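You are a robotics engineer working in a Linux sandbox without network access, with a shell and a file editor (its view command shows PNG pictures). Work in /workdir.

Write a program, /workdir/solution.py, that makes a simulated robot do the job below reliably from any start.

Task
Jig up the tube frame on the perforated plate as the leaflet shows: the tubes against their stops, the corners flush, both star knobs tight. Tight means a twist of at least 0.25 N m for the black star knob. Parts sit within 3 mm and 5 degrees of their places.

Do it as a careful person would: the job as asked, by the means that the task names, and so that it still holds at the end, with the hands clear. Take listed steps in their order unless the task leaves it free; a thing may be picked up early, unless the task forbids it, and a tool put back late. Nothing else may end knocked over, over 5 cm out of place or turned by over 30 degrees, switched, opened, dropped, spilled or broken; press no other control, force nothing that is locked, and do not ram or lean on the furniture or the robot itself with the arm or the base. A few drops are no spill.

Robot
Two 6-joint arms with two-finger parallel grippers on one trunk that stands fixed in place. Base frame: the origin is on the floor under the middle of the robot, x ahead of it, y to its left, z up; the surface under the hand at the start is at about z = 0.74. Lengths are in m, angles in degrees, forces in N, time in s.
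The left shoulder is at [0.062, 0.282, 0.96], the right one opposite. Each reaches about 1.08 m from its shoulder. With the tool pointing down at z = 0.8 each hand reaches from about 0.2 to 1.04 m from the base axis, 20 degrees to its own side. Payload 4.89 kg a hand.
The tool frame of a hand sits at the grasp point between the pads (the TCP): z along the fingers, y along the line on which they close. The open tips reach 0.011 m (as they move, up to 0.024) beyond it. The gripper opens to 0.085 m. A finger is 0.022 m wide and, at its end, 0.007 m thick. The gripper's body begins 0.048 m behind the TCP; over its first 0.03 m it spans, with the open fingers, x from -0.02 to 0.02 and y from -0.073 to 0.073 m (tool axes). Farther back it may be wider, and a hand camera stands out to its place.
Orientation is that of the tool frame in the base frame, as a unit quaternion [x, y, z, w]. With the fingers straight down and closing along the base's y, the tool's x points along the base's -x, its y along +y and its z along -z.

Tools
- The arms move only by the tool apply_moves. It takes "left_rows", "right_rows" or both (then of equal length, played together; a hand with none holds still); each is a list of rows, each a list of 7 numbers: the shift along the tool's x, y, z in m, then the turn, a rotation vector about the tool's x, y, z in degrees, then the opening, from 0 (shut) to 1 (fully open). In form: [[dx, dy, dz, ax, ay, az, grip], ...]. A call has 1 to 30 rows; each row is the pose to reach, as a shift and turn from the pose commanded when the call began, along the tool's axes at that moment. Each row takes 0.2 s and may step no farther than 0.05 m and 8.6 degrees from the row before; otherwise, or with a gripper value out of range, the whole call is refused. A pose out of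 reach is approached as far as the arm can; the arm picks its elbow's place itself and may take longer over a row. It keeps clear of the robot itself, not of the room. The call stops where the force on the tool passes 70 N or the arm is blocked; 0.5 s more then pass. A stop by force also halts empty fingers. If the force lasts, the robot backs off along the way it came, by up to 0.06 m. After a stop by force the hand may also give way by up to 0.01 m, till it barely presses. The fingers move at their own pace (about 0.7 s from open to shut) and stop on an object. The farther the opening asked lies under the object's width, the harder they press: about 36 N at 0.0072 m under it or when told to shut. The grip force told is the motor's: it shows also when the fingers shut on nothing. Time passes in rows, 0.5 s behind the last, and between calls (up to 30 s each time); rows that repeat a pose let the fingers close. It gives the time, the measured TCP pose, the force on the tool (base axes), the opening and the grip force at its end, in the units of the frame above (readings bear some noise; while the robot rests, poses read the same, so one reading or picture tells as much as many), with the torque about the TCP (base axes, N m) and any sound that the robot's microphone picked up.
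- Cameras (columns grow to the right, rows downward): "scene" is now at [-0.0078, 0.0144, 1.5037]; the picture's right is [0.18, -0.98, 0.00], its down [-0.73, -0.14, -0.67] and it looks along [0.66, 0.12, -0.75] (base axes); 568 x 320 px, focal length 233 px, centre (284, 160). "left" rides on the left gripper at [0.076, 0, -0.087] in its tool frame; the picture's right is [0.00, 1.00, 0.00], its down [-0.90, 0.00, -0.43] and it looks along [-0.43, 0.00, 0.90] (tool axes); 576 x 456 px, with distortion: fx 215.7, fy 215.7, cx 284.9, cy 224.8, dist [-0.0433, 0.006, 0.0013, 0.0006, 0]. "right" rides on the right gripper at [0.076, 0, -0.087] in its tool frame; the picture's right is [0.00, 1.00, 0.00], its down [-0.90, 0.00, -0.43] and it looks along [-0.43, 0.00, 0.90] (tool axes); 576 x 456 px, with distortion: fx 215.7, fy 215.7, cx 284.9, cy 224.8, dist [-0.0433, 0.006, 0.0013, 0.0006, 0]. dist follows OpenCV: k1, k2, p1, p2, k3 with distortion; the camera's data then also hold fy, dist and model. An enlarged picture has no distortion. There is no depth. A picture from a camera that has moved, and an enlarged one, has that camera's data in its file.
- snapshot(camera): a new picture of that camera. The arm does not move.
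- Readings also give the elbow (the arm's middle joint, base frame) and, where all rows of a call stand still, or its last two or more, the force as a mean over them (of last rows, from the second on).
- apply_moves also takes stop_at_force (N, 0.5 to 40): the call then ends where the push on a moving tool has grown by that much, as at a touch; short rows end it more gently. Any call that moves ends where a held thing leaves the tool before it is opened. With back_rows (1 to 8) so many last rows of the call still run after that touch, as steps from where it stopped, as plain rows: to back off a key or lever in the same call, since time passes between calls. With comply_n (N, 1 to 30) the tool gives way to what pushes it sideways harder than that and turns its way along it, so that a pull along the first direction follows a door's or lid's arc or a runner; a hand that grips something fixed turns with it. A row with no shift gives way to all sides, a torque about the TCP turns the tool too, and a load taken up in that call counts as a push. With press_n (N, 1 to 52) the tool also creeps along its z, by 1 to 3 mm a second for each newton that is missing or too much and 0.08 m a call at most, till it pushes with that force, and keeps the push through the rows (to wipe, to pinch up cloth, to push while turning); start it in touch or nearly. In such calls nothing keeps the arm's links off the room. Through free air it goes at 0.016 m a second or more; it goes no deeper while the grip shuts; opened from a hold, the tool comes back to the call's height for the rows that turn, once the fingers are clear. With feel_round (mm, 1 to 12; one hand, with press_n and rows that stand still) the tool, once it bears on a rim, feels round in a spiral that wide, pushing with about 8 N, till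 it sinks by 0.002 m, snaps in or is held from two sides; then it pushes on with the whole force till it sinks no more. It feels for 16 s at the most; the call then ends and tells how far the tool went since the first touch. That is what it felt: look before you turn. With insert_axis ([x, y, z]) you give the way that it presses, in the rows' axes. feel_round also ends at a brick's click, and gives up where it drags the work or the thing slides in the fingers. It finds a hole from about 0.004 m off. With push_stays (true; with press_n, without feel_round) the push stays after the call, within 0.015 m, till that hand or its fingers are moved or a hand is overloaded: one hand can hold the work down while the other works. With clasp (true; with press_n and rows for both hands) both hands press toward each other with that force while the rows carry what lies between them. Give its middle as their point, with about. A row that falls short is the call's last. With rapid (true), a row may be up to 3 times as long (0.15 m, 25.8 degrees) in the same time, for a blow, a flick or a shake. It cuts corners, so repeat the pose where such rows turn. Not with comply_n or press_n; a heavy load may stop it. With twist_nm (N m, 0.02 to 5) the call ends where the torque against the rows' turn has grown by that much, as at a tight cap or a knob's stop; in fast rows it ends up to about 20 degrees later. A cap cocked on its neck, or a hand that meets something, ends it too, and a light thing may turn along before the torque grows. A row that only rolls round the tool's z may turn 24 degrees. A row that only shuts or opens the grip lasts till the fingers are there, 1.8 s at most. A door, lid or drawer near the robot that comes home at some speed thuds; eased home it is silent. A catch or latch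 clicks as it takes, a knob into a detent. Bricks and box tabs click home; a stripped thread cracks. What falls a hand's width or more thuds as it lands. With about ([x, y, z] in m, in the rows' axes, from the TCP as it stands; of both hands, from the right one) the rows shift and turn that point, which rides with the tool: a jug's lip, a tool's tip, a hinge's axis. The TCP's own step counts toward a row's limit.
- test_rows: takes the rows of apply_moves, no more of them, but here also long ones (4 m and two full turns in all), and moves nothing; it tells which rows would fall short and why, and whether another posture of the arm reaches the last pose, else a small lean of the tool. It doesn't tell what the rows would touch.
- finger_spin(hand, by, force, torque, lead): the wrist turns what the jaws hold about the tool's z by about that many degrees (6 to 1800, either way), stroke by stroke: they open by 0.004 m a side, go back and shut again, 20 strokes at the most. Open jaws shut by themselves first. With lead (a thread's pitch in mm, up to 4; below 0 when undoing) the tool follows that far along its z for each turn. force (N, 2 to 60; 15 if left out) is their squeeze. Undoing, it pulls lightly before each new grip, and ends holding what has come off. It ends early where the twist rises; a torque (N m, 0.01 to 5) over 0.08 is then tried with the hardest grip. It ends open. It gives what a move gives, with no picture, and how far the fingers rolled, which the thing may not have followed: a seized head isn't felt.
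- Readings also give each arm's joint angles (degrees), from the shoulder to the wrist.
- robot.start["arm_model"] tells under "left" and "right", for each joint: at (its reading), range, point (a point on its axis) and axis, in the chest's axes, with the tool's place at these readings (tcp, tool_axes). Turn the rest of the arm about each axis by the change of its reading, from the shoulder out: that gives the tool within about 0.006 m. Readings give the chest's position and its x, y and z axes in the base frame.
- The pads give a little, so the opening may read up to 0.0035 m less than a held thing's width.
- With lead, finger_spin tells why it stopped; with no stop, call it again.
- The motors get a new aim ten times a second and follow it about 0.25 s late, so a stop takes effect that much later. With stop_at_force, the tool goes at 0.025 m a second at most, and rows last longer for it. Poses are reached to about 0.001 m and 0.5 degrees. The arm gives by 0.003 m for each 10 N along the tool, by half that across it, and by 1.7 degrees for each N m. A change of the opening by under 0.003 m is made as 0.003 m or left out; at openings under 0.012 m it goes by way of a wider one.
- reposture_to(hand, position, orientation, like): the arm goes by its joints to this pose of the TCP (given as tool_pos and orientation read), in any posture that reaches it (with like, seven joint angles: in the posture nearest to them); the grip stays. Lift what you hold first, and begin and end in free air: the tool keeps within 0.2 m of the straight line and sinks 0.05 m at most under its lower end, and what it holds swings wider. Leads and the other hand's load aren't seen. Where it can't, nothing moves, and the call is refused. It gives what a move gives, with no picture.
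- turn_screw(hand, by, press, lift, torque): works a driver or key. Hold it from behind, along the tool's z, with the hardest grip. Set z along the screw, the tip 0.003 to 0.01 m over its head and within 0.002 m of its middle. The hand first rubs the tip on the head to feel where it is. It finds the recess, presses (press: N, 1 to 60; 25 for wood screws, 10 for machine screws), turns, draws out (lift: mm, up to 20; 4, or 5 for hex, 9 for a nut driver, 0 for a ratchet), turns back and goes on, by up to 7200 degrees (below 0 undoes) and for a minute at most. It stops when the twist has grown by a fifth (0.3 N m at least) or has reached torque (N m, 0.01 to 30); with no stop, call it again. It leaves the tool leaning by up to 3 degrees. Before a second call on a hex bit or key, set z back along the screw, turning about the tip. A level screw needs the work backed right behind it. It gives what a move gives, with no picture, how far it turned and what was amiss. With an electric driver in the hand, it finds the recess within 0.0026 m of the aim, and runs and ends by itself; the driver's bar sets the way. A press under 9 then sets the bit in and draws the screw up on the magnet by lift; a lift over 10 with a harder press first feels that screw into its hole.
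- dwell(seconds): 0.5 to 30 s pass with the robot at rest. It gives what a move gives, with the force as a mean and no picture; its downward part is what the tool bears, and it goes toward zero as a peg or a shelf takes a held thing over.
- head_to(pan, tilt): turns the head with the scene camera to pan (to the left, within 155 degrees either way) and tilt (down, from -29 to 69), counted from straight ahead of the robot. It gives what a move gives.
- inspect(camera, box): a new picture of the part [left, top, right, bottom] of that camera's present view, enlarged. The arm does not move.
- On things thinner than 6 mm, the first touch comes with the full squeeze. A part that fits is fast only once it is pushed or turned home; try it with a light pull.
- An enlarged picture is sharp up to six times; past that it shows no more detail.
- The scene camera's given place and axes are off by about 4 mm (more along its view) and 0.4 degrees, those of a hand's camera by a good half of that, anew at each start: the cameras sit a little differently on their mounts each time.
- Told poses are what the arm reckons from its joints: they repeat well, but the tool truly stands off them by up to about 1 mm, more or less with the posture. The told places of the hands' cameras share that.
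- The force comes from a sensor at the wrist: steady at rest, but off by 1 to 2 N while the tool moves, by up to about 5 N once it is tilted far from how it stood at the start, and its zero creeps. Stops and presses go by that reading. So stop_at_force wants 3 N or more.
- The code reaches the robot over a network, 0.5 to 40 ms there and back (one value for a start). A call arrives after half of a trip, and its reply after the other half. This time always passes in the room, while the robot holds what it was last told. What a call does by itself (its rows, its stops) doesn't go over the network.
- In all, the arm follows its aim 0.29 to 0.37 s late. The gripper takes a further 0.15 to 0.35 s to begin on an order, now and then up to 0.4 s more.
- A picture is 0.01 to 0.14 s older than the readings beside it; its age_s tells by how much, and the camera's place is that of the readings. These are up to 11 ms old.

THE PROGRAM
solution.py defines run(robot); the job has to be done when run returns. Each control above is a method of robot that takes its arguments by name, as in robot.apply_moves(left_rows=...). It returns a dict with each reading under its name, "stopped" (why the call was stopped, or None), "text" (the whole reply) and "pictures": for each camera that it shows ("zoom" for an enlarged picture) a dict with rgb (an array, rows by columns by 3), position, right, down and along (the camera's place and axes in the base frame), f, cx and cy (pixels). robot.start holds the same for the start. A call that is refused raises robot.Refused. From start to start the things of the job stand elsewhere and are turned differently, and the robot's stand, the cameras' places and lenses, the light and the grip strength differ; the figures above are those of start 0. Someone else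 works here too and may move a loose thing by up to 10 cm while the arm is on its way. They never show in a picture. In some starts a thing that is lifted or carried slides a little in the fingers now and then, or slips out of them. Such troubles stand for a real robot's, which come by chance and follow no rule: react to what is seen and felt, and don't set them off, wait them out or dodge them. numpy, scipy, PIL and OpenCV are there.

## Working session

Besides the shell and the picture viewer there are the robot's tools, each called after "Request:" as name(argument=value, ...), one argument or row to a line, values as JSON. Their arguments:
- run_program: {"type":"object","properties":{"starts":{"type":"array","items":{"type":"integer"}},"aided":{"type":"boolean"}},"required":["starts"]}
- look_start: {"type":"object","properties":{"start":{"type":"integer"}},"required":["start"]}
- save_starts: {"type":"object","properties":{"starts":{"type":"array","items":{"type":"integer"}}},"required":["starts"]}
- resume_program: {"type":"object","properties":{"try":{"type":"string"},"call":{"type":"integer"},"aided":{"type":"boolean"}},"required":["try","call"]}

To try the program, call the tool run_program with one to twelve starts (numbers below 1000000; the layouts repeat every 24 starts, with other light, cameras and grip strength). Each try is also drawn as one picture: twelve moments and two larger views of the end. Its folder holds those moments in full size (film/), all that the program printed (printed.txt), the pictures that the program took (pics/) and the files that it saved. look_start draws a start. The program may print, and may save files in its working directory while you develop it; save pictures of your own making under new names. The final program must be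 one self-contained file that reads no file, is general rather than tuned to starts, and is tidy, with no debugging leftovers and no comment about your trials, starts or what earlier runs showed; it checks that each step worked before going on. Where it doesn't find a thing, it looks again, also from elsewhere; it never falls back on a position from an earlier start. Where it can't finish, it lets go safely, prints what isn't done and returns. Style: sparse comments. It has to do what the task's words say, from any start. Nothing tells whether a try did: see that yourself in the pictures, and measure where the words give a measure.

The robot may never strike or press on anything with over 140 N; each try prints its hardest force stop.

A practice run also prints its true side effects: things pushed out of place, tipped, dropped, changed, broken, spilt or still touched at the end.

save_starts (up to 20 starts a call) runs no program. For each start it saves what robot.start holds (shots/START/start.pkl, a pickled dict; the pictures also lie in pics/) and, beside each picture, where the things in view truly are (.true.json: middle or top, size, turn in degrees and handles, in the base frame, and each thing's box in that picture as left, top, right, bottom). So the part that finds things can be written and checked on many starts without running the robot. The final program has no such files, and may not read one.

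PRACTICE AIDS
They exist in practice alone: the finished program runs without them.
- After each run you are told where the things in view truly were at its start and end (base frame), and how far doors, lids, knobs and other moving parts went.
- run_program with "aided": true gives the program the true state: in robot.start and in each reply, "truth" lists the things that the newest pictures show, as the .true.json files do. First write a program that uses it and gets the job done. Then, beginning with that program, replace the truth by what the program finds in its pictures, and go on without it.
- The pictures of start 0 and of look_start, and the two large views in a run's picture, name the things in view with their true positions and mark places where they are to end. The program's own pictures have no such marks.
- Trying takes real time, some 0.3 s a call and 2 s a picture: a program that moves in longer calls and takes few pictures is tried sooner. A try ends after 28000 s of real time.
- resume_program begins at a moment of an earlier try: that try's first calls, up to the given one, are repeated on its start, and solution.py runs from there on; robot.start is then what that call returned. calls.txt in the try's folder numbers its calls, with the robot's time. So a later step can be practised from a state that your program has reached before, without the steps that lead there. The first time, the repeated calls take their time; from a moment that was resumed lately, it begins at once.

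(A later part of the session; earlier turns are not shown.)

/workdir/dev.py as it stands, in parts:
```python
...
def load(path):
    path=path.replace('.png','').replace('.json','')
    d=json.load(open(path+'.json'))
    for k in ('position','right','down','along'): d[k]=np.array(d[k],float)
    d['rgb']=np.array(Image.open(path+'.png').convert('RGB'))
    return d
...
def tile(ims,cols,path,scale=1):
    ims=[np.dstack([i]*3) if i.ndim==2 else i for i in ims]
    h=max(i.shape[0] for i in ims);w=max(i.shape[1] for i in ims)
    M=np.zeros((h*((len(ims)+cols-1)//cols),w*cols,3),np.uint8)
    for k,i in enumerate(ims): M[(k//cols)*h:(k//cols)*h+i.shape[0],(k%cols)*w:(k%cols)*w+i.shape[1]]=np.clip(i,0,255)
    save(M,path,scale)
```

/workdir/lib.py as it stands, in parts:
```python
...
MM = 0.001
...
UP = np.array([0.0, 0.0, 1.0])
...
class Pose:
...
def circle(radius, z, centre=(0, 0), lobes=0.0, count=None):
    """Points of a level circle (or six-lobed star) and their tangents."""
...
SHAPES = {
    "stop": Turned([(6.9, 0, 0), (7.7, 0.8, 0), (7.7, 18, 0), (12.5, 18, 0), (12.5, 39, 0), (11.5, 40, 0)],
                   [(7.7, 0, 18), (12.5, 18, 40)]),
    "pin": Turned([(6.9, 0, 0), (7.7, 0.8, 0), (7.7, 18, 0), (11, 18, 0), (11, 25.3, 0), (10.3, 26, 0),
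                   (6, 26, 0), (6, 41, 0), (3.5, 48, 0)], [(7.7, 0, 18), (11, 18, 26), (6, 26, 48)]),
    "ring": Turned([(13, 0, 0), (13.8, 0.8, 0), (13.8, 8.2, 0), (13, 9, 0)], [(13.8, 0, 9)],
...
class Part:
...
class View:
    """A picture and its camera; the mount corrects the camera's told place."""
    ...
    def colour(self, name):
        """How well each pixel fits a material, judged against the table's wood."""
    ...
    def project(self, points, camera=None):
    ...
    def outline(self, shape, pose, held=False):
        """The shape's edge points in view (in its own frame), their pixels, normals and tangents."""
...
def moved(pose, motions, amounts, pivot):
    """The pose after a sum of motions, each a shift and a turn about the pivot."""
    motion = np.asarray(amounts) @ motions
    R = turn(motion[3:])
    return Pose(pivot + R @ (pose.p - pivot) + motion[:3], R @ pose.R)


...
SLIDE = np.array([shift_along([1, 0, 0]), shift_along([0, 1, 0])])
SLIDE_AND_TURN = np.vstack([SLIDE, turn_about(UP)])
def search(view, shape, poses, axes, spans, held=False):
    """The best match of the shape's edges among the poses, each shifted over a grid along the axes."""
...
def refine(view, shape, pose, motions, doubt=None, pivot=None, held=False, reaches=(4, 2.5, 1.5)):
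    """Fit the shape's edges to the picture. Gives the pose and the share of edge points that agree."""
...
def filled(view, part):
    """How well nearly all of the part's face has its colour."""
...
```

```bash
cd /workdir && ls runs/017_start0; cat runs/017_start0/printed.txt; wc -l runs/017_start*/log.txt; cut -c1-230 runs/017_start0/log.txt | sed -n 1,130p
```

```text
calls.txt
film
film.png
log.txt
pics
printed.txt
solution.py
views.pkl
the short tube is no longer there; looking again
out of reach; looking again
out of reach; looking again
out of reach; looking again
out of reach; looking again
Stopped: a short tube could not be put in place
Stopped: out of reach
Not done: short tube at A3, short tube at G3, cross plate at D3, bar at B3, bar at F3, ring at B3, ring at F3, knob at B3, knob at F3
  447 runs/017_start0/log.txt
  457 runs/017_start4/log.txt
  478 runs/017_start5/log.txt
 1382 total
  t3.7 r n11  aim [ 0.45   -0.5503  1.0505] [-0.1  0. ] w85.3 F[-0.3  0.3  0.5] T[-0.06 -0.04 -0.01]  
survey
  t5.7 l n7  aim [0.667  0.1653 0.9811] [0. 0.] w85.3 F[ 0.1 -0.4 -0.7] T[0.06 0.03 0.01]  
  look #0
  t8.8 l n12  aim [0.648  0.0954 0.9324] [-64.8  -0. ] w85.3 F[ 0.  -0.2  0.1] T[0.04 0.   0.01]  
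  look #1
  t13.1 l n18  aim [0.6372 0.1648 0.9323] [54.8  0.3] w85.3 F[ 0.4 -0.3  0.2] T[0.05 0.03 0.  ]  
  look #2
  t14.7 l n4  aim [0.6373 0.1649 1.0505] [54.8  0.3] w85.3 F[ 0.  -0.3 -0.3] T[ 0.07 -0.01 -0.01]  
  t17.3 l n10  aim [0.6949 0.1207 1.0492] [ 0.1 -0.1] w85.3 F[ 0.7  0.2 -0.2] T[-0.02  0.1   0.01]  
  look #3
  t19.6 l n8  aim [0.6954 0.3409 1.0498] [ 0.1 -0.1] w85.3 F[ 0.2 -0.3  0. ] T[0.06 0.   0.02]  
  look #4
  t21.8 l n8  aim [0.9029 0.3606 1.0506] [0.1 1.6] w85.3 F[ 0.2 -0.7 -0.2] T[0.1  0.04 0.02]  
  look #5
  t24.1 l n8  aim [0.892  0.5763 1.0495] [0.  2.9] w85.3 F[ 0.5 -0.7  0.4] T[0.12 0.04 0.01]  
  look #6
  t26.4 l n8  aim [0.6951 0.5814 1.0497] [0.  0.5] w85.3 F[0.7 0.4 0.2] T[-0.03  0.1   0.01]  
  look #7
  t28.8 l n9  aim [0.4497 0.5513 1.0504] [-0.  0.] w85.3 F[ 0.3 -0.2 -0.1] T[0.05 0.04 0.01]  
  t32.9 r n17  aim [0.6637 0.0416 0.9814] [-0.  0.] w85.3 F[-0.1 -0.5  0.2] T[ 0.04 -0.03  0.  ]  
  look #8
  t35.9 r n12  aim [0.6455 0.1099 0.9327] [65.1 -0.1] w85.3 F[ 0.3 -0.3  0.5] T[0.03 0.03 0.01]  
  look #9
  t40.4 r n19  aim [0.6346 0.0405 0.9312] [-55.    0.4] w85.3 F[-0.6  0.3  0.3] T[-0.06 -0.08  0.  ]  
  look #10
  t42.1 r n4  aim [0.6348 0.0406 1.0506] [-55.1   0.1] w85.3 F[-0.1 -0.3  0.1] T[ 0.01 -0.03 -0.02]  
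  t44.9 r n11  aim [0.8128 0.0364 1.0499] [-0.1 10.4] w85.3 F[ 0.7 -0.1  0.3] T[-0.04  0.1   0.  ]  
  look #11
  t47.2 r n8  aim [ 0.6961 -0.1402  1.0496] [0.3 0.1] w85.3 F[ 0.1 -0.2  0.2] T[0.   0.02 0.  ]  
  look #12
  t49.2 r n7  aim [ 0.8801 -0.1711  1.0503] [-0.2  4.4] w85.3 F[ 0.3 -0.4  0. ] T[0.01 0.04 0.02]  
  look #13
  t51.5 r n8  aim [ 0.9045 -0.3806  1.0496] [0.3 1.6] w85.3 F[ 0.  -0.1  0.2] T[-0.03 -0.01  0.01]  
  look #14
  t53.8 r n8  aim [ 0.6946 -0.3789  1.0502] [-0.1 -0.1] w85.3 F[ 0.2 -1.   0.3] T[0.13 0.03 0.  ]  
  look #15
   missing {'stop': 0, 'pin': 0, 'long tube': 0, 'short tube': 0, 'cross plate': 0, 'bar': 0, 'ring': 0, 'knob': 0} plate <[0.6951 0.0999 0.782 ] [ 0.   0.  -0.1]>
    <long tube [ 0.6603 -0.1954  0.7525] yaw0.1 t0 m0.71>
    <long tube [ 0.6738 -0.1153  0.7525] yaw-11.3 t0 m0.67>
    <cross plate [ 0.7512 -0.4262  0.745 ] yaw30.5 t0 m0.73>
    <bar [0.5923 0.4933 0.746 ] yaw50.1 t0 m0.80>
    <bar [0.7193 0.5291 0.746 ] yaw82.1 t0 m0.79>
    <short tube [ 0.7807 -0.2824  0.7525] yaw9.5 t0 m0.67>
    <short tube [ 0.6285 -0.2791  0.7525] yaw-1.3 t0 m0.64>
    <knob [0.8618 0.3954 0.753 ] yaw36.6 t0 m0.46>
    <knob [0.7673 0.3142 0.753 ] yaw52.0 t0 m0.34>
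    <ring [0.7793 0.4064 0.7445] yaw0.0 t0 m0.51>
    <ring [0.5339 0.6118 0.7445] yaw0.0 t0 m0.48>
    <pin [0.8498 0.524  0.764 ] yaw0.0 t0 m0.50>
    <pin [0.5142 0.3585 0.764 ] yaw0.0 t0 m0.50>
    <stop [0.5292 0.1798 0.76  ] yaw0.0 t0 m0.63>
    <stop [0.6199 0.3304 0.766 ] yaw0.0 t0 m0.45>
    <stop [0.6694 0.3308 0.766 ] yaw0.0 t0 m0.43>
    <stop [0.5701 0.38   0.766 ] yaw0.0 t0 m0.42>
    <stop [0.6696 0.3799 0.766 ] yaw0.0 t0 m0.34>
    <stop [0.6195 0.3795 0.766 ] yaw0.0 t0 m0.33>
install stop <[-0.1    0.1   -0.018] [0. 0. 0.]>
take [right <stop [0.5292 0.1798 0.76  ] yaw0.0 t0 m0.63> pick[ 0.5292  0.1798  0.7866 44.9053  0.    ] place[ 0.5953  0.2001  0.8106 37.4053  0.    ] open0.035 c0.1]
  t69.2 r n17  aim [0.5305 0.1801 0.8457] [44.8 -0.2] w35.1 F[ 0.  -0.6  0.4] T[ 0.06 -0.01  0.02]  
look_at <stop [0.5292 0.1798 0.76  ] yaw0.0 t0 m0.63>
  look #16
   confirmed <stop [0.5293 0.1795 0.76  ] yaw0.0 t0 m0.64> d [ 0.03 -0.34  0.  ]
 -> look_at [0. 0. 0.]
  t70.7 r n4  aim [0.5301 0.1787 0.8147] [44.8  0.4] w35.1 F[0.  0.  1.1] T[-0.05  0.    0.01]  
  t73.3 r n10 {'stop_at_force': 6} aim [0.5289 0.18   0.7871] [45.3 -0.3] w35.1 F[-0.2 -0.8  0.7] T[ 0.06 -0.06  0.03]  
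  t74.5 r n1  aim [0.5289 0.18   0.7872] [45.3 -0.1] w24.9 F[-0.8 -0.3  0.8] T[-0.02 -0.16  0.02]  
 -> take [right <stop [0.5293 0.1795 0.76  ] yaw0.0 t0 m0.63> pick[ 0.5293  0.1795  0.7866 44.9053  0.    ] place[ 0.5953  0.2001  0.8106 37.4053  0.    ] open0.035 c0.1]
fit_in [ 0.5953  0.2001  0.8106 37.4053  0.    ] <stop [0.5953 0.2001 0.784 ] yaw-0.1 t0 m0.00>
  t75.8 r n3  aim [0.5286 0.1796 0.8415] [45.3 -0.3] w24.9 F[ 0.1 -0.4 -1.5] T[ 0.02  0.01 -0.01]  
  t77.4 r n5  aim [0.5954 0.2001 0.8414] [37.2  0.1] w24.9 F[-0.3 -0.5 -0.6] T[ 0.02 -0.05  0.  ]  
  look #17
   held stop d [-0.33  0.59  0.  ] turn [ 0. -0.  0.]
as_seen #17 <stop [0.5953 0.2001 0.784 ] yaw-0.1 t0 m0.00>
 -> as_seen <stop [0.5952 0.1998 0.784 ] yaw-0.1 t0 m0.00>
  t78.8 r n3  aim [0.5954 0.2001 0.8415] [37.2  0.1] w24.9 F[-0.4 -0.3 -0.8] T[-0.01 -0.07  0.  ]  
insert [ 0.595   0.1997  0.8112 37.4053 -0.1499]
  t81.8 r n11 {'stop_at_force': 8} aim [0.5954 0.1999 0.8108] [37.7 -0.4] w24.9 F[-0.1  0.4  0.3] T[-0.05 -0.01  0.02] stopped in row 11 (right hand): the force on the tool changed by as much as was asked; the commanded pose now l
 -> insert True
  t83.2 r n1  aim [0.5954 0.1999 0.8109] [37.7 -0.4] w34.8 F[0.  0.3 0.6] T[-0.07 -0.02  0.02]  
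check <stop [0.5953 0.2001 0.784 ] yaw-0.1 t0 m0.00>
  t84.5 r n3  aim [0.595  0.2001 0.8611] [37.7 -0.4] w34.8 F[-0.8 -0.4  0.1] T[ 0.02 -0.13 -0.01]  
  t85.7 r n3  aim [0.5958 0.2    0.8601] [37.7 -0.4] w34.8 F[ 0.2 -0.4  0.4] T[ 0.03  0.01 -0.01]  
  look #18
as_seen #18 <stop [0.5953 0.2001 0.784 ] yaw-0.1 t0 m0.00>
 -> as_seen <stop [0.595  0.1996 0.784 ] yaw-0.1 t0 m0.00>
   confirmed <stop [0.595  0.1995 0.784 ] yaw-0.1 t0 m0.66> d [-0.02 -0.09  0.  ]
 -> check True
 -> install <stop [0.5953 0.2001 0.784 ] yaw-0.1 t0 m0.00>
install stop <[-0.1   -0.1   -0.018] [0. 0. 0.]>
  t88.0 r n6  aim [0.5953 0.1999 1.0511] [37.7 -0.1] w85.3 F[-0.1 -0.4  0.3] T[ 0.03 -0.02 -0.01]  
  t92.6 r n20  aim [ 0.4501 -0.5501  1.0521] [ 0.  -0.2] w85.3 F[-0.1  0.6  0.3] T[-0.11 -0.01 -0.01]  
take [left <stop [0.6199 0.3304 0.766 ] yaw0.0 t0 m0.45> pick[ 0.6199  0.3304  0.7926 29.9053  0.    ] place[  0.595    0.0001   0.8106 -30.0947   0.    ] open0.035 c0.4]
  t95.5 l n11  aim [0.6199 0.3293 0.8532] [29.9  0. ] w34.8 F[ 0.6 -0.4  0.1] T[0.07 0.08 0.01]  
look_at <stop [0.6199 0.3304 0.766 ] yaw0.0 t0 m0.45>
  look #19
   confirmed <stop [0.6196 0.3304 0.766 ] yaw0.0 t0 m0.59> d [-0.24  0.    0.  ]
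 -> look_at [0. 0. 0.]
  t97.0 l n4  aim [0.619  0.3302 0.8209] [29.9  0. ] w34.8 F[ 0.2 -0.3  0. ] T[0.06 0.02 0.01]  
  t99.6 l n10 {'stop_at_force': 6} aim [0.62   0.3306 0.7932] [29.9  0. ] w34.8 F[ 0.7 -0.4  0.3] T[0.06 0.08 0.02]  
  t101.0 l n1  aim [0.6203 0.3311 0.7932] [30.  0.] w24.9 F[ 0.8 -0.3  2.6] T[0.08 0.16 0.  ]  
 -> take [left <stop [0.6196 0.3304 0.766 ] yaw0.0 t0 m0.45> pick[ 0.6196  0.3304  0.7926 29.9053  0.    ] place[  0.595    0.0001   0.8106 -30.0947   0.    ] open0.035 c0.0]
fit_in [  0.595    0.0001   0.8106 -30.0947   0.    ] <stop [0.595  0.0001 0.784 ] yaw-0.1 t0 m0.00>
  t102.5 l n4  aim [0.62  0.331 0.864] [29.9  0. ] w24.9 F[ 0.4 -0.3 -1.5] T[ 0.05  0.05 -0.02]  
  t105.3 l n11  aim [0.5951 0.0002 0.8651] [-30.   -0.1] w24.9 F[ 0.2  0.5 -1.1] T[-0.07  0.04  0.01]  
  t106.8 l n4  aim [ 0.5951 -0.0006  0.8414] [-30.   -0.1] w24.9 F[ 0.5  0.1 -0.3] T[0.   0.06 0.01]  
  look #20
   held stop d [-0.19  0.94 -0.  ] turn [-0.  0.  0.]
as_seen #20 <stop [0.595  0.0001 0.784 ] yaw-0.1 t0 m0.00>
 -> as_seen <stop [0.5951 0.0007 0.784 ] yaw0.1 t0 m0.00>
  t108.1 l n3  aim [0.5947 0.0006 0.8412] [-30.5   0.3] w24.9 F[ 0.7 -0.3 -0.4] T[0.06 0.09 0.  ]  
insert [  0.5954  -0.0001   0.8112 -30.0947   0.0297]
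  t111.0 l n11 {'stop_at_force': 8} aim [ 0.5959 -0.0003  0.811 ] [-30.   -0.1] w24.9 F[ 0.5 -0.5  1.5] T[0.1  0.09 0.01] stopped in row 11 (left hand): the force on the tool changed by as much as was asked; the commanded pose now
 -> insert True
  t112.2 l n1  aim [ 0.5959 -0.0003  0.8109] [-30.   -0.1] w34.8 F[ 0.8 -0.2  1.1] T[0.04 0.11 0.01]  
check <stop [0.595  0.0001 0.784 ] yaw-0.1 t0 m0.00>
  t113.5 l n3  aim [ 0.596  -0.0003  0.8616] [-30.   -0.1] w34.8 F[ 0.5 -0.3  0. ] T[ 0.05  0.05 -0.01]  
  t114.7 l n3  aim [ 0.5957 -0.0004  0.8606] [-30.   -0.1] w34.8 F[ 0.9 -1.1  0.1] T[0.16 0.12 0.  ]  
  look #21
as_seen #21 <stop [0.595  0.0001 0.784 ] yaw-0.1 t0 m0.00>
 -> as_seen <stop [0.595 0.001 0.784] yaw0.1 t0 m0.00>
   confirmed <stop [0.5951 0.0008 0.784 ] yaw0.1 t0 m0.65> d [ 0.05 -0.16  0.  ]
 -> check True
 -> install <stop [0.595  0.0001 0.784 ] yaw-0.1 t0 m0.00>
install stop <[ 0.     0.15  -0.018] [0. 0. 0.]>
take [left <stop [0.6694 0.3308 0.766 ] yaw0.0 t0 m0.43> pick[ 0.6694  0.3308  0.7926 29.9053  0.    ] place[  0.6954   0.2499   0.8106 -37.5947   0.    ] open0.035 c0.1]
  t117.7 l n11  aim [0.6692 0.3315 0.8526] [29.8  0.2] w34.8 F[ 0.1 -0.5  0. ] T[ 0.08 -0.01  0.  ]  
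look_at <stop [0.6694 0.3308 0.766 ] yaw0.0 t0 m0.43>
  look #22
   confirmed <stop [0.6697 0.3303 0.766 ] yaw0.0 t0 m0.60> d [ 0.3  -0.57  0.  ]
```

```bash
cd /workdir && cat ds.py dev.py mont.py
```

```text
import pickle,glob,json
from lib import *
from dev import *
def survey(s):
    d=pickle.load(open(f'runs/016_start{s}/survey.pkl','rb'))
    out=[]
    for v in d['views']:
        m=d[v['side']]
        mount=Pose(m[0],m[1])
        if s==0 and v['side']=='right': mount=Pose(m[0]+np.array([0,.0022,.0046]),m[1])
        w=View(v['pic'],mount,Pose(*v['tool']),v['opening']);w.tag=v['tag'];w.side=v['side'];w.truth=v['truth']
        out.append(w)
    m=d['left']
    return out,Pose([m[2][0],m[2][1],PLATE_TOP],m[3])
def truth(s):
    T={}
    vs,_=survey(s)
    for v in vs:
        for t in v.truth or []:
            T[(t['name'],tuple(np.round(t['centre'],3)))]=t
    return list(T.values())
def overlay(v,shape,pose,held=False,margin=20,size=380):
    pts,uv,n,_=v.outline(shape,pose,held)
    allp=v.project(pose.to_world(shape.edges(pose.to_local(v.camera.p))[0]))
    c=(allp.min(0)+allp.max(0))/2;h=(allp.max(0)-allp.min(0)).max()/2+margin;k=size/(2*h)
    M=np.array([[k,0,size/2-k*(c[0]-.5)],[0,k,size/2-k*(c[1]-.5)]])
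    im=cv2.warpAffine(v.rgb*(0.75+.25*v.free[...,None]),M,(size,size),flags=cv2.INTER_CUBIC)
    im=np.ascontiguousarray(np.clip(im,0,255).astype(np.uint8))
    if len(uv):
        off,f=v.edge_offsets(uv,n,1.5,1)
        for q,o,g in zip(uv,off,f):
            q=(q-c)*k+size/2
            cv2.circle(im,(int(round(q[0])),int(round(q[1]))),1,(0,255,0) if g and abs(o)<1.2 else (255,0,0),-1)
    return im
import numpy as np, json, cv2, glob, pickle
from PIL import Image
def load(path):
    path=path.replace('.png','').replace('.json','')
    d=json.load(open(path+'.json'))
    for k in ('position','right','down','along'): d[k]=np.array(d[k],float)
    d['rgb']=np.array(Image.open(path+'.png').convert('RGB'))
    return d
def save(im,path,scale=1):
    im=np.clip(im,0,255).astype(np.uint8)
    if scale!=1: im=cv2.resize(im,None,fx=scale,fy=scale,interpolation=cv2.INTER_CUBIC if scale>1 else cv2.INTER_AREA)
    Image.fromarray(im).save(path)
def tile(ims,cols,path,scale=1):
    ims=[np.dstack([i]*3) if i.ndim==2 else i for i in ims]
    h=max(i.shape[0] for i in ims);w=max(i.shape[1] for i in ims)
    M=np.zeros((h*((len(ims)+cols-1)//cols),w*cols,3),np.uint8)
    for k,i in enumerate(ims): M[(k//cols)*h:(k//cols)*h+i.shape[0],(k%cols)*w:(k%cols)*w+i.shape[1]]=np.clip(i,0,255)
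    save(M,path,scale)
import sys
from PIL import Image
def mont(files,out,cols=2,scale=1.0):
    ims=[Image.open(f).convert('RGB') for f in files]
    ims=[i.resize((int(i.width*scale),int(i.height*scale)),Image.LANCZOS) for i in ims]
    w=max(i.width for i in ims);h=max(i.height for i in ims)
    rows=(len(ims)+cols-1)//cols
    M=Image.new('RGB',(w*cols,h*rows))
    for k,i in enumerate(ims): M.paste(i,((k%cols)*w,(k//cols)*h))
    M.save(out)
if __name__=="__main__":
    mont(sys.argv[4:],sys.argv[1],int(sys.argv[2]),float(sys.argv[3]))
```

```bash
cd /workdir && grep -n "^install" runs/017_start0/log.txt | tail -4; awk '/^install long/{f=1} f' runs/017_start0/log.txt | cut -c1-200
```

```text
308:install pin <[ 0.05   0.    -0.018] [0. 0. 0.]>
343:install long tube <[0.075 0.    0.   ] [ 0.  0. 90.]>
381:install long tube <[-0.075  0.     0.   ] [ 0.  0. 90.]>
420:install short tube <[0.    0.125 0.   ] [0. 0. 0.]>
install long tube <[0.075 0.    0.   ] [ 0.  0. 90.]>
take [left <long tube [ 0.6738 -0.1153  0.7525] yaw-11.3 t0 m0.67> pick[  0.7051  -0.1216   0.7706 -11.3075   0.    ] place[  0.7701   0.0678   0.8126 -90.0947   0.    ] open0.035 c1.7]
  t289.7 l n6  aim [ 0.7055 -0.121   0.8469] [-11.4  -0. ] w34.8 F[1.2 0.1 0.3] T[-0.01  0.15  0.02]  
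  t291.8 l n3  aim [ 0.705  -0.1223  0.8312] [-11.4  -0. ] w34.8 F[0.9 0.2 1. ] T[-0.02  0.11  0.01]  
look_at <long tube [ 0.6738 -0.1153  0.7525] yaw-11.3 t0 m0.67>
  look #41
   confirmed <long tube [ 0.674  -0.1146  0.7525] yaw-11.2 t0 m0.75> d [0.29 0.67 0.  ]
 -> look_at [0.     0.0009 0.    ]
  t293.4 l n4  aim [ 0.7054 -0.1202  0.7993] [-11.4  -0. ] w34.8 F[ 0.6 -0.7  0.8] T[0.1  0.07 0.02]  
  t296.1 l n10 {'stop_at_force': 6} aim [ 0.7058 -0.1213  0.7709] [-10.8   0.2] w34.8 F[ 0.3 -0.6  0.4] T[0.1  0.04 0.02]  
  t297.3 l n1  aim [ 0.7059 -0.1212  0.771 ] [-10.8   0.3] w25.2 F[0.1 0.  0.4] T[ 0.08 -0.13 -0.01]  
 -> take [left <long tube [ 0.674  -0.1155  0.7525] yaw-11.2 t0 m0.67> pick[  0.7054  -0.1218   0.7706 -11.2302   0.    ] place[  0.7701   0.0678   0.8126 -90.0947   0.    ] open0.035 c1.7]
fit_in [  0.7701   0.0678   0.8126 -90.0947   0.    ] <long tube [0.7701 0.0998 0.7945] yaw89.9 t0 m0.00>
  t299.0 l n5  aim [ 0.7061 -0.1215  0.9004] [-10.8   0.2] w25.2 F[ 0.6 -0.1 -3.4] T[-0.01 -0.05  0.01]  
  t301.8 l n11  aim [0.7707 0.0674 0.9001] [-90.2   0. ] w24.9 F[ 0.3 -0.7 -4.1] T[-0.02  0.04  0.01]  
  t303.4 l n5  aim [0.7707 0.0684 0.8553] [-90.2   0.1] w24.9 F[ 0.1  0.1 -2.5] T[-0.13  0.02  0.01]  
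  look #42
   held long tube d [-6.75 -0.08 -2.28] turn [ 0.   0.8 -0.5]
as_seen #42 <long tube [0.7701 0.0998 0.7945] yaw89.9 t0 m0.00>
 -> as_seen <long tube [0.7701 0.1005 0.7945] yaw90.1 t0 m0.00>
  t304.8 l n3  aim [0.7697 0.0746 0.8547] [-90.2   1. ] w24.9 F[ 0.6 -0.4 -3.1] T[-0.05  0.06  0.  ]  
insert [  0.7669   0.0751   0.8231 -89.9493   1.0942]
  t307.4 l n10 {'stop_at_force': 8} aim [0.7669 0.0748 0.824 ] [-89.7   1.3] w24.9 F[ 0.4  0.1 -3.1] T[-0.14  0.05  0.01]  
 -> insert True
  t309.2 l n6 {'stop_at_force': 5} aim [0.7704 0.0755 0.8237] [-89.8   1.2] w24.9 F[-2.2 -0.4 -2.7] T[-0.07  0.09 -0.04]  
insert [  0.7704   0.0755   0.8111 -89.8388   1.2154]
  t311.0 l n6 {'stop_at_force': 8} aim [0.7703 0.0752 0.813 ] [-89.8   0.6] w24.9 F[-0.9 -0.2 -1.7] T[ 0.   -0.01 -0.01] stopped in row 6 (left hand): the force on the tool changed by as much as was a
 -> insert True
  t312.2 l n1  aim [0.7703 0.0753 0.813 ] [-89.8   0.6] w35.7 F[ 0.2 -0.9  0.2] T[0.12 0.01 0.01]  
check <long tube [0.7701 0.0998 0.7945] yaw89.9 t0 m0.00>
  t313.4 l n3  aim [0.7705 0.0755 0.8625] [-89.8   0.6] w35.7 F[ 0.5  0.  -0.6] T[-0.01  0.07 -0.01]  
  t314.7 l n3  aim [0.7704 0.0755 0.8629] [-89.8   0.6] w35.7 F[ 0.6  0.  -0.4] T[ 0.01  0.08 -0.01]  
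  look #43
as_seen #43 <long tube [0.7701 0.0998 0.7945] yaw89.9 t0 m0.00>
 -> as_seen <long tube [0.7701 0.1003 0.7945] yaw90.1 t0 m0.00>
   confirmed <long tube [0.7714 0.1003 0.7945] yaw90.1 t0 m0.69> d [1.26 0.   0.  ]
 -> check True
 -> install <long tube [0.7701 0.0998 0.7945] yaw89.9 t0 m0.00>
install long tube <[-0.075  0.     0.   ] [ 0.  0. 90.]>
take [left <long tube [ 0.6603 -0.1954  0.7525] yaw0.1 t0 m0.71> pick[ 0.6283 -0.1955  0.7706  0.1321  0.    ] place[  0.6202   0.132    0.8126 -90.0947   0.    ] open0.035 c1.7]
  t315.8 l n1  aim [0.7704 0.0753 0.8795] [-89.8   0.6] w35.7 F[0.9 0.  0.1] T[ 0.01  0.12 -0.01]  
  t319.0 l n13  aim [ 0.628  -0.1962  0.8778] [0.1 0.2] w35.7 F[0.3 0.  0.7] T[-0.01  0.02  0.  ]  
  t320.6 l n5  aim [ 0.6281 -0.1951  0.8309] [0.1 0.2] w35.7 F[0.3 0.3 0.8] T[-0.04  0.02  0.02]  
look_at <long tube [ 0.6603 -0.1954  0.7525] yaw0.1 t0 m0.71>
  look #44
   confirmed <long tube [ 0.6592 -0.1942  0.7525] yaw0.5 t0 m0.73> d [-1.11  1.2   0.  ]
 -> look_at [0. 0. 0.]
  t322.2 l n4  aim [ 0.6277 -0.1944  0.7991] [ 0.6 -0.3] w35.7 F[0.7 0.2 0.5] T[-0.01  0.08  0.02]  
  t324.8 l n10 {'stop_at_force': 6} aim [ 0.627  -0.1947  0.7709] [0.6 0.2] w35.7 F[ 0.5 -0.4  0.6] T[0.05 0.06 0.02]  
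  t326.3 l n1  aim [ 0.627  -0.1948  0.771 ] [0.6 0.2] w25.2 F[ 0.3 -1.   0.7] T[ 0.    0.05 -0.04]  
 -> take [left <long tube [ 0.6592 -0.1942  0.7525] yaw0.5 t0 m0.71> pick[ 0.6272 -0.1945  0.7706  0.5362  0.    ] place[  0.6202   0.132    0.8126 -90.0947   0.    ] open0.035 c1.7]
fit_in [  0.6202   0.132    0.8126 -90.0947   0.    ] <long tube [0.6201 0.1    0.7945] yaw89.9 t0 m0.00>
  t327.8 l n4  aim [ 0.6273 -0.1949  0.8682] [ 0.6 -0.1] w25.2 F[-0.1  0.3 -4.3] T[-0.04  0.09  0.  ]  
  t331.0 l n13  aim [0.6208 0.1318 0.8691] [-90.2  -0.2] w24.9 F[ 0.4 -0.7 -3.4] T[0.23 0.02 0.01]  
  t332.2 l n3  aim [0.6197 0.1325 0.8556] [-90.1   0.2] w24.9 F[-0.1 -0.5 -2.6] T[ 0.21 -0.03  0.02]  
  look #45
   held long tube d [-0.14  0.33 -0.89] turn [ 0.   1.5 -0.1]
as_seen #45 <long tube [0.6201 0.1    0.7945] yaw89.9 t0 m0.00>
 -> as_seen <long tube [0.6201 0.1004 0.7945] yaw90.1 t0 m0.00>
  t333.5 l n3  aim [0.6196 0.1328 0.8554] [-90.2   1.5] w24.9 F[ 0.4 -0.3 -2.8] T[0.19 0.05 0.  ]  
insert [  0.6222   0.1335   0.8233 -89.997    1.6789]
  t336.4 l n11 {'stop_at_force': 8} aim [0.6223 0.1345 0.8234] [-89.7   1.9] w24.9 F[ 0.8  0.1 -3.2] T[0.12 0.1  0.01]  
 -> insert True
  t338.2 l n6 {'stop_at_force': 5} aim [0.6193 0.134  0.8239] [-90.    1.7] w24.9 F[ 4.   0.3 -3.8] T[ 0.17 -0.1  -0.1 ]  
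insert [  0.6193   0.134    0.8113 -89.9964   1.7018]
  t340.0 l n6 {'stop_at_force': 8} aim [0.6198 0.1338 0.8125] [-90.    1.4] w24.9 F[ 0.7 -0.8 -2.3] T[0.11 0.03 0.01] stopped in row 6 (left hand): the force on the tool changed by as much as was aske
 -> insert True
  t341.2 l n1  aim [0.6198 0.1338 0.8126] [-90.    1.4] w35.7 F[ 0.3 -0.1  0.9] T[0.04 0.04 0.02]  
check <long tube [0.6201 0.1    0.7945] yaw89.9 t0 m0.00>
  t342.4 l n3  aim [0.6195 0.1339 0.8628] [-90.    1.4] w35.7 F[ 0.4 -0.9  0.1] T[0.14 0.05 0.  ]  
  t343.6 l n3  aim [0.6196 0.134  0.8627] [-90.    1.5] w35.7 F[ 0.2 -0.6  0.6] T[ 0.09  0.02 -0.01]  
  look #46
as_seen #46 <long tube [0.6201 0.1    0.7945] yaw89.9 t0 m0.00>
 -> as_seen <long tube [0.6202 0.1005 0.7945] yaw90.0 t0 m0.00>
   confirmed <long tube [0.6209 0.1013 0.7945] yaw90.2 t0 m0.63> d [0.68 0.83 0.  ]
 -> check True
 -> install <long tube [0.6201 0.1    0.7945] yaw89.9 t0 m0.00>
install short tube <[0.    0.125 0.   ] [0. 0. 0.]>
take [left <short tube [ 0.6285 -0.2791  0.7525] yaw-1.3 t0 m0.64> pick[ 0.5965 -0.2784  0.7706 -1.287   0.    ] place[ 0.6633  0.2249  0.8126 -0.0947  0.    ] open0.035 c1.6]
  t347.2 l n13  aim [ 0.5969 -0.2785  0.8464] [-1.4  0. ] w35.7 F[ 0.8 -0.4  0.8] T[0.07 0.1  0.  ]  
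  t348.4 l n3  aim [ 0.5969 -0.2784  0.8303] [-1.4  0.1] w35.7 F[0.1 0.3 1. ] T[-0.04  0.01  0.01]  
look_at <short tube [ 0.6285 -0.2791  0.7525] yaw-1.3 t0 m0.64>
  look #47
   confirmed None d None
 ! look_at Surprise('the short tube is no longer there')
 ! take Surprise('the short tube is no longer there')
empty_hand
survey
  t349.9 l n6  aim [ 0.5966 -0.2782  0.9951] [-1.   0.3] w85.3 F[ 0.8  0.2 -0.2] T[0.   0.1  0.02]  
 ! survey Surprise('out of reach')
empty_hand
survey
  t350.8 l n3  aim [ 0.5949 -0.2762  1.0035] [-1.   0.3] w85.3 F[ 0.5 -0.8  0.2] T[0.11 0.05 0.01]  
 ! survey Surprise('out of reach')
empty_hand
survey
  t351.7 l n2  aim [ 0.5944 -0.2751  1.0092] [-1.   0.5] w85.3 F[ 0.3 -0.6  0.7] T[ 0.1   0.03 -0.01]  
 ! survey Surprise('out of reach')
empty_hand
survey
  t352.6 l n2  aim [ 0.5936 -0.274   1.0144] [-1.   0.5] w85.3 F[ 0.4 -0.3  0.5] T[0.06 0.04 0.  ]  
 ! survey Surprise('out of reach')
 ! install Unfinished('a short tube could not be put in place')
empty_hand
  t353.4 l n3  aim [ 0.5926 -0.273   1.0215] [-1.   1.1] w85.3 F[ 0.3 -0.1  0.5] T[0.02 0.03 0.  ]  
```

View /workdir/runs/017_start0/film.png

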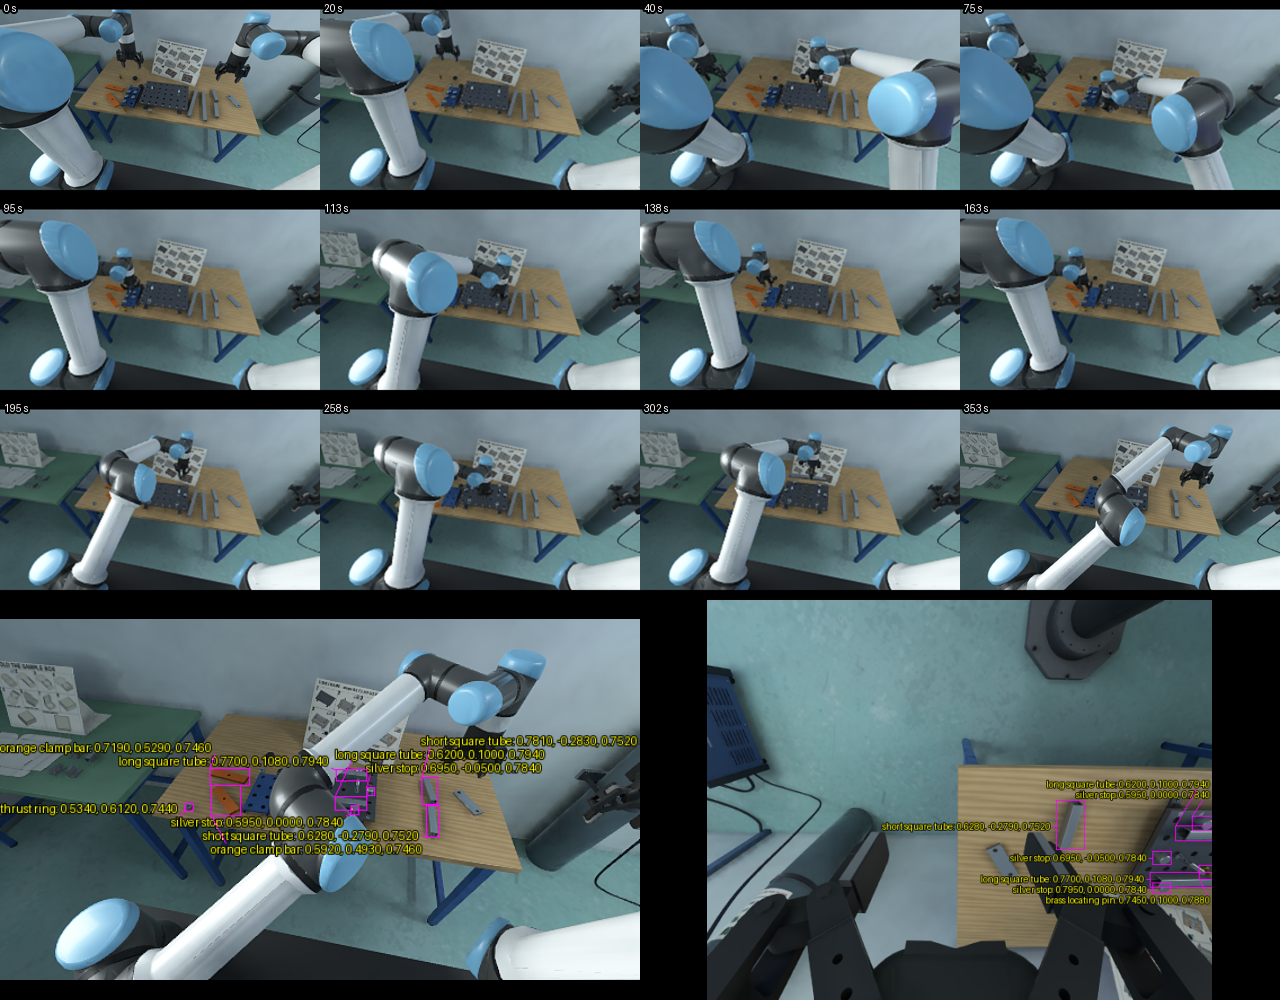

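```bash
cd /workdir && cat > rv.py <<'EOF'
"""views of a run"""
import pickle,sys
from lib import *
from dev import *
from ds import overlay
POSES=("told","camera","tool")
def views(run):
    out=[]
    for d in pickle.load(open(f'runs/{run}/views.pkl','rb')):
        v=View.__new__(View)
        for k,x in d['state'].items(): setattr(v,k,Pose(*x) if k in POSES and x is not None else x)
        v.rgb=v.rgb.astype(np.float32); v.free=v.free.astype(np.float32)
        v.frame=np.zeros_like(v.free); v.frame[2:-2,2:-2]=1
        v.tensors={};v.colours={};v.notes=d.get('notes',[]);v.side=d['side'];v.t=d['t']
        out.append(v)
    return out
def draw(v,scale=1.0,only=None):
    im=np.ascontiguousarray(np.clip(v.rgb*(0.8+.2*v.free[...,None]),0,255).astype(np.uint8))
    im=cv2.resize(im,None,fx=scale,fy=scale,interpolation=cv2.INTER_CUBIC)
    for n in v.notes:
        if only and n['what'] not in only: continue
        for key,col in (('before',(255,255,0)),('pose',(0,255,0))):
            if n.get(key) is None or (n['what']=='target'): continue
            p=Pose(*n[key]); held=n['what']=='held'
            if held: p=v.tool@p
            _,uv,_,_=v.outline(SHAPES[n['part']],p,held)
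            for q in uv: cv2.circle(im,(int(round(q[0]*scale-.5)),int(round(q[1]*scale-.5))),1 if key=='pose' else 0,col,-1)
    cv2.putText(im,f"#{v.n}",(4,16),0,0.6,(255,0,255),2)
    return im
if __name__=="__main__":
    V=views(sys.argv[1]); ids=[int(a) for a in sys.argv[2:]]
    ims=[draw(V[i]) for i in ids]; print([i.shape for i in ims])
    tile(ims,2,'v/a.png')
EOF
python rv.py 017_start0 41 42 43 47
```

```text
[(454, 576, 3), (454, 576, 3), (454, 576, 3), (454, 576, 3)]
```

View /workdir/v/a.png

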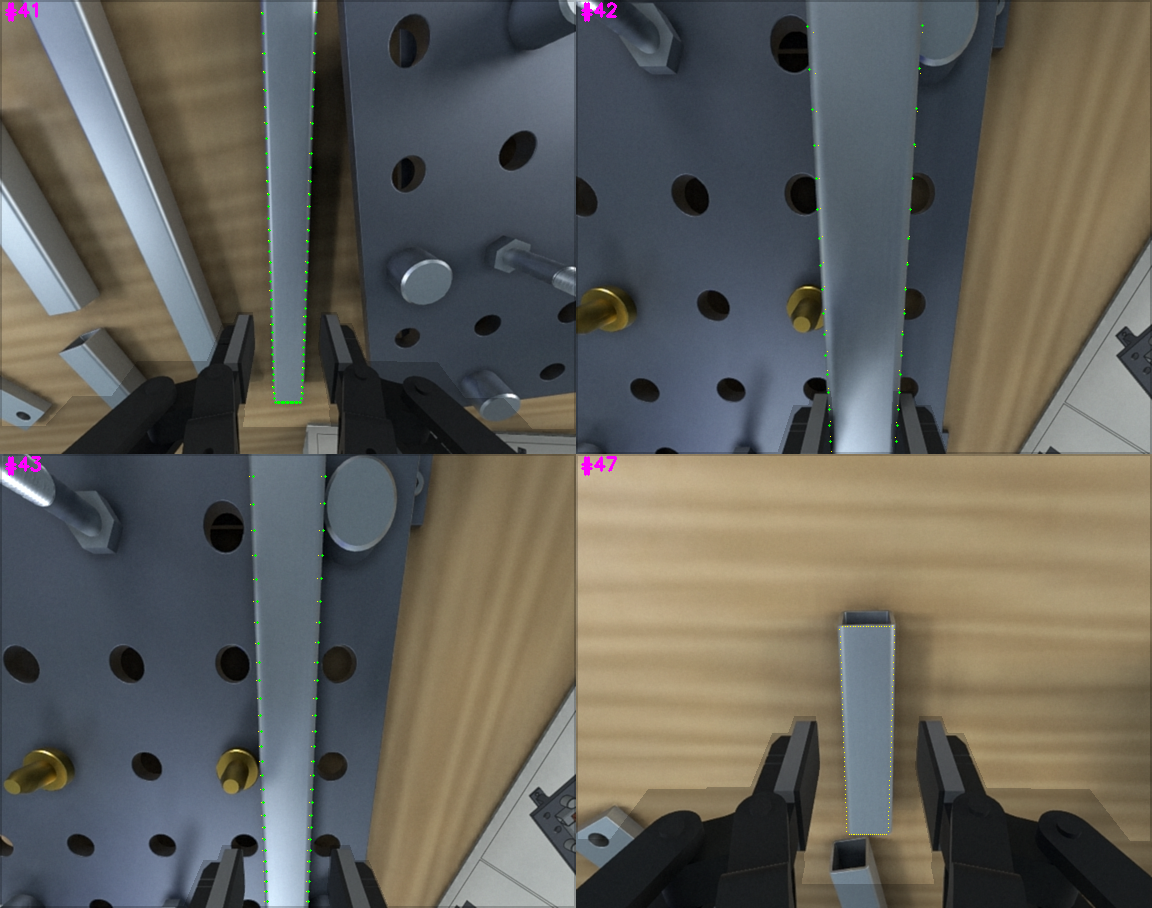

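```bash
cd /workdir && cat > t7.py <<'EOF'
from rv import *
import lib
def dbg(run,i):
    v=views(run)[i]
    for n in v.notes:
        if n['what']=='confirm':
            part=Part(n['part'],Pose(*n['before']))
            shape=part.shape; pivot=part.middle; span=6*MM
            if part.tilt == 90 or isinstance(shape, Block):
                motions, yaws = SLIDE_AND_TURN, np.array([-1, 0, 1]) * min(span / shape.radius * 20, 6)
            else: motions,yaws=SLIDE,[0]
            poses = [moved(part.pose, SLIDE_AND_TURN, [0, 0, yaw], pivot) for yaw in yaws]
            sc, pose = search(v, shape, poses, np.eye(3)[:2], (span, span))
            pose, agree = refine(v, shape, pose, motions, pivot=pivot, reaches=(3, 2, 1.5))
            p=replace(part,pose=pose)
            print(run,i,part.kind,part.tilt,'search',round(sc,2),'agree',round(agree,2),'filled',round(filled(v,p),2),(p.middle-part.middle)*1e3)
            uv=v.project(p.middle+UP*.01).astype(int); print(v.rgb[uv[1],uv[0]], np.median(v.rgb.reshape(-1,3),0))
            return v
v=dbg('017_start0',47)
tile([v.rgb,v.colour('metal')*255],2,'v/a.png')
EOF
python t7.py; grep -n "confirmed None" -B4 runs/017_start4/log.txt | cut -c1-200 | head -40;  grep -n "was missed" -B14 -A3 runs/017_start5/log.txt | cut -c1-250 | head -40; grep -n "confirmed None" -B3 runs/017_start5/log.txt | cut -c1-200 | head -30
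```

```text
017_start0 47 short tube 0 search 0.73 agree 0.35 filled 0.83 [0.34090844 0.30695286 0.        ]
[111. 129. 141.] [155. 136. 105.]
248-  t207.8 l n22  aim [0.465  0.4992 0.8275] [165.3  36.9] w35.3 F[-1.  -0.1 -1.2] T[ 0.08 -0.01 -0.03]  
249-  t209.4 l n5  aim [0.4669 0.4995 0.8271] [180.   39.8] w35.3 F[-0.5  0.1 -0.7] T[ 0.02 -0.01  0.  ]  
250-look_at <stop [0.4453 0.4991 0.7525] yaw0.0 t90 m0.00>
251-  look #33
252:   confirmed None d None
--
297-  t259.2 l n22  aim [0.4637 0.5034 0.8454] [167.6  36.7] w35.7 F[-0.6  0.  -0.9] T[ 0.04  0.   -0.01]  
298-  t260.8 l n5  aim [0.4656 0.4989 0.8276] [182.9  39.9] w35.7 F[-0.5 -0.8 -0.4] T[ 0.1  -0.03 -0.07]  
299-look_at <stop [0.444  0.4974 0.7525] yaw2.9 t90 m0.38>
300-  look #44
301:   confirmed None d None
--
346-  t311.5 l n22  aim [0.4644 0.5026 0.8457] [166.5  36.8] w35.0 F[-1.1 -0.1 -0.4] T[ 0.05 -0.1  -0.03]  
347-  t313.1 l n5  aim [0.466  0.4979 0.8277] [182.  40.] w35.0 F[-0.7 -0.5 -0.7] T[ 0.06 -0.02 -0.04]  
348-look_at <stop [0.4443 0.4971 0.7525] yaw1.9 t90 m0.35>
349-  look #55
350:   confirmed None d None
--
395-  t363.2 l n22  aim [0.4647 0.5009 0.8464] [165.7  36.8] w35.7 F[-1.1 -0.6 -0.1] T[ 0.08 -0.12 -0.04]  
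396-  t364.8 l n5  aim [0.4653 0.4977 0.8274] [180.7  39.9] w35.7 F[-0.6 -0.9 -0.4] T[ 0.12 -0.03 -0.08]  
397-look_at <stop [0.4445 0.4972 0.7525] yaw0.8 t90 m0.41>
398-  look #66
399:   confirmed None d None
--
444-  t414.9 l n22  aim [0.4639 0.5031 0.846 ] [168.2  37.1] w35.0 F[-0.3 -0.6 -0.3] T[ 0.09 -0.04 -0.06]  
445-  t416.5 l n5  aim [0.4666 0.4997 0.8271] [182.9  39.9] w35.0 F[-0.5 -0.4 -0.3] T[ 0.07 -0.04 -0.04]  
446-look_at <stop [0.445  0.4978 0.7525] yaw3.3 t90 m0.43>
447-  look #77
448:   confirmed None d None
188- -> install <stop [ 0.7954 -0.0505  0.784 ] yaw-0.0 t0 m0.00>
189-install stop <[ 0.1    0.1   -0.018] [0. 0. 0.]>
190-take [left <stop [0.893  0.3914 0.76  ] yaw0.0 t0 m0.57> pick[0.893  0.3914 0.7866 7.4851 0.    ] place[ 0.8954  0.1994  0.8106 -7.5149  0.    ] open0.035 c0.4]
191-  t156.0 l n1  aim [ 0.7955 -0.0494  0.8789] [-45.2   0. ] w34.8 F[-0.9  0.5 -1. ] T[-0.07 -0.12 -0.02]  
192-  t158.8 l n11  aim [0.8934 0.3915 0.8795] [ 7.6 -0. ] w34.8 F[ 0.  -0.6 -0.4] T[ 0.1  -0.01 -0.01]  
193-  t160.3 l n4  aim [0.8926 0.3914 0.8469] [7.6 0. ] w34.8 F[0.  0.2 0. ] T[-0.03  0.    0.02]  
194-look_at <stop [0.893  0.3914 0.76  ] yaw0.0 t0 m0.57>
195-  look #28
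196-   confirmed <stop [0.8927 0.3917 0.76  ] yaw0.0 t0 m0.52> d [-0.25  0.25  0.  ]
197- -> look_at [0. 0. 0.]
198-  t161.8 l n4  aim [0.8931 0.3911 0.8145] [7.6 0. ] w34.8 F[-1.2  0.4  0.1] T[-0.06 -0.16 -0.01]  
199-  t164.3 l n9 {'stop_at_force': 6} aim [0.8929 0.3924 0.7869] [7. 0.] w34.8 F[-0.4  0.2  0.3] T[-0.03 -0.05  0.  ]  
200-  t165.8 l n1  aim [0.893  0.3924 0.7869] [7. 0.] w0.0 F[-0.6  0.   0.2] T[ 0.   -0.06  0.  ]  
201-  t167.7 l n1  aim [0.893  0.3924 0.7869] [7. 0.] w34.8 F[-0.6  0.1  0.4] T[-0.02 -0.07  0.  ]  
202: ! take Surprise('the stop was missed')
203-empty_hand
204-survey
205-  t169.8 l n7  aim [0.8926 0.3918 1.0494] [7.  0.3] w85.2 F[-0.9  0.3 -0.9] T[-0.02 -0.12 -0.05]  
279-  t238.5 l n3  aim [0.9258 0.3642 0.8264] [-40.2  45.1] w34.8 F[ 1.4  0.1 -0.2] T[ 0.02  0.1  -0.1 ]  
280-look_at <stop [0.9431 0.3488 0.7525] yaw139.8 t90 m0.32>
281-  look #42
282:   confirmed None d None
--
326-  t285.4 l n15  aim [0.9257 0.3643 0.8256] [-39.6  44.7] w35.6 F[ 1.1  0.  -0.2] T[ 0.    0.07 -0.08]  
327-look_at <stop [0.9438 0.3483 0.7525] yaw140.4 t90 m0.32>
328-  look #53
329:   confirmed None d None
--
373-  t330.9 l n15  aim [0.9263 0.3666 0.8256] [-39.9  44.8] w34.8 F[ 1.  -0.7 -0.3] T[ 0.09  0.08 -0.01]  
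374-look_at <stop [0.9433 0.3486 0.7525] yaw139.9 t90 m0.34>
375-  look #64
376:   confirmed None d None
--
420-  t377.4 l n15  aim [0.9255 0.3628 0.8262] [-33.5  39.8] w30.4 F[ 0.1 -0.3 -1. ] T[ 0.01 -0.09  0.  ]  
421-look_at <stop [0.9433 0.3497 0.7525] yaw146.2 t90 m0.34>
422-  look #75
423:   confirmed None d None
--
467-  t423.1 l n15  aim [0.9265 0.3664 0.825 ] [-40.1  44.7] w35.6 F[ 0.7 -0.4 -0.5] T[ 0.04  0.04 -0.02]  
468-look_at <stop [0.9436 0.3486 0.7525] yaw139.6 t90 m0.33>
469-  look #86
470:   confirmed None d None
```

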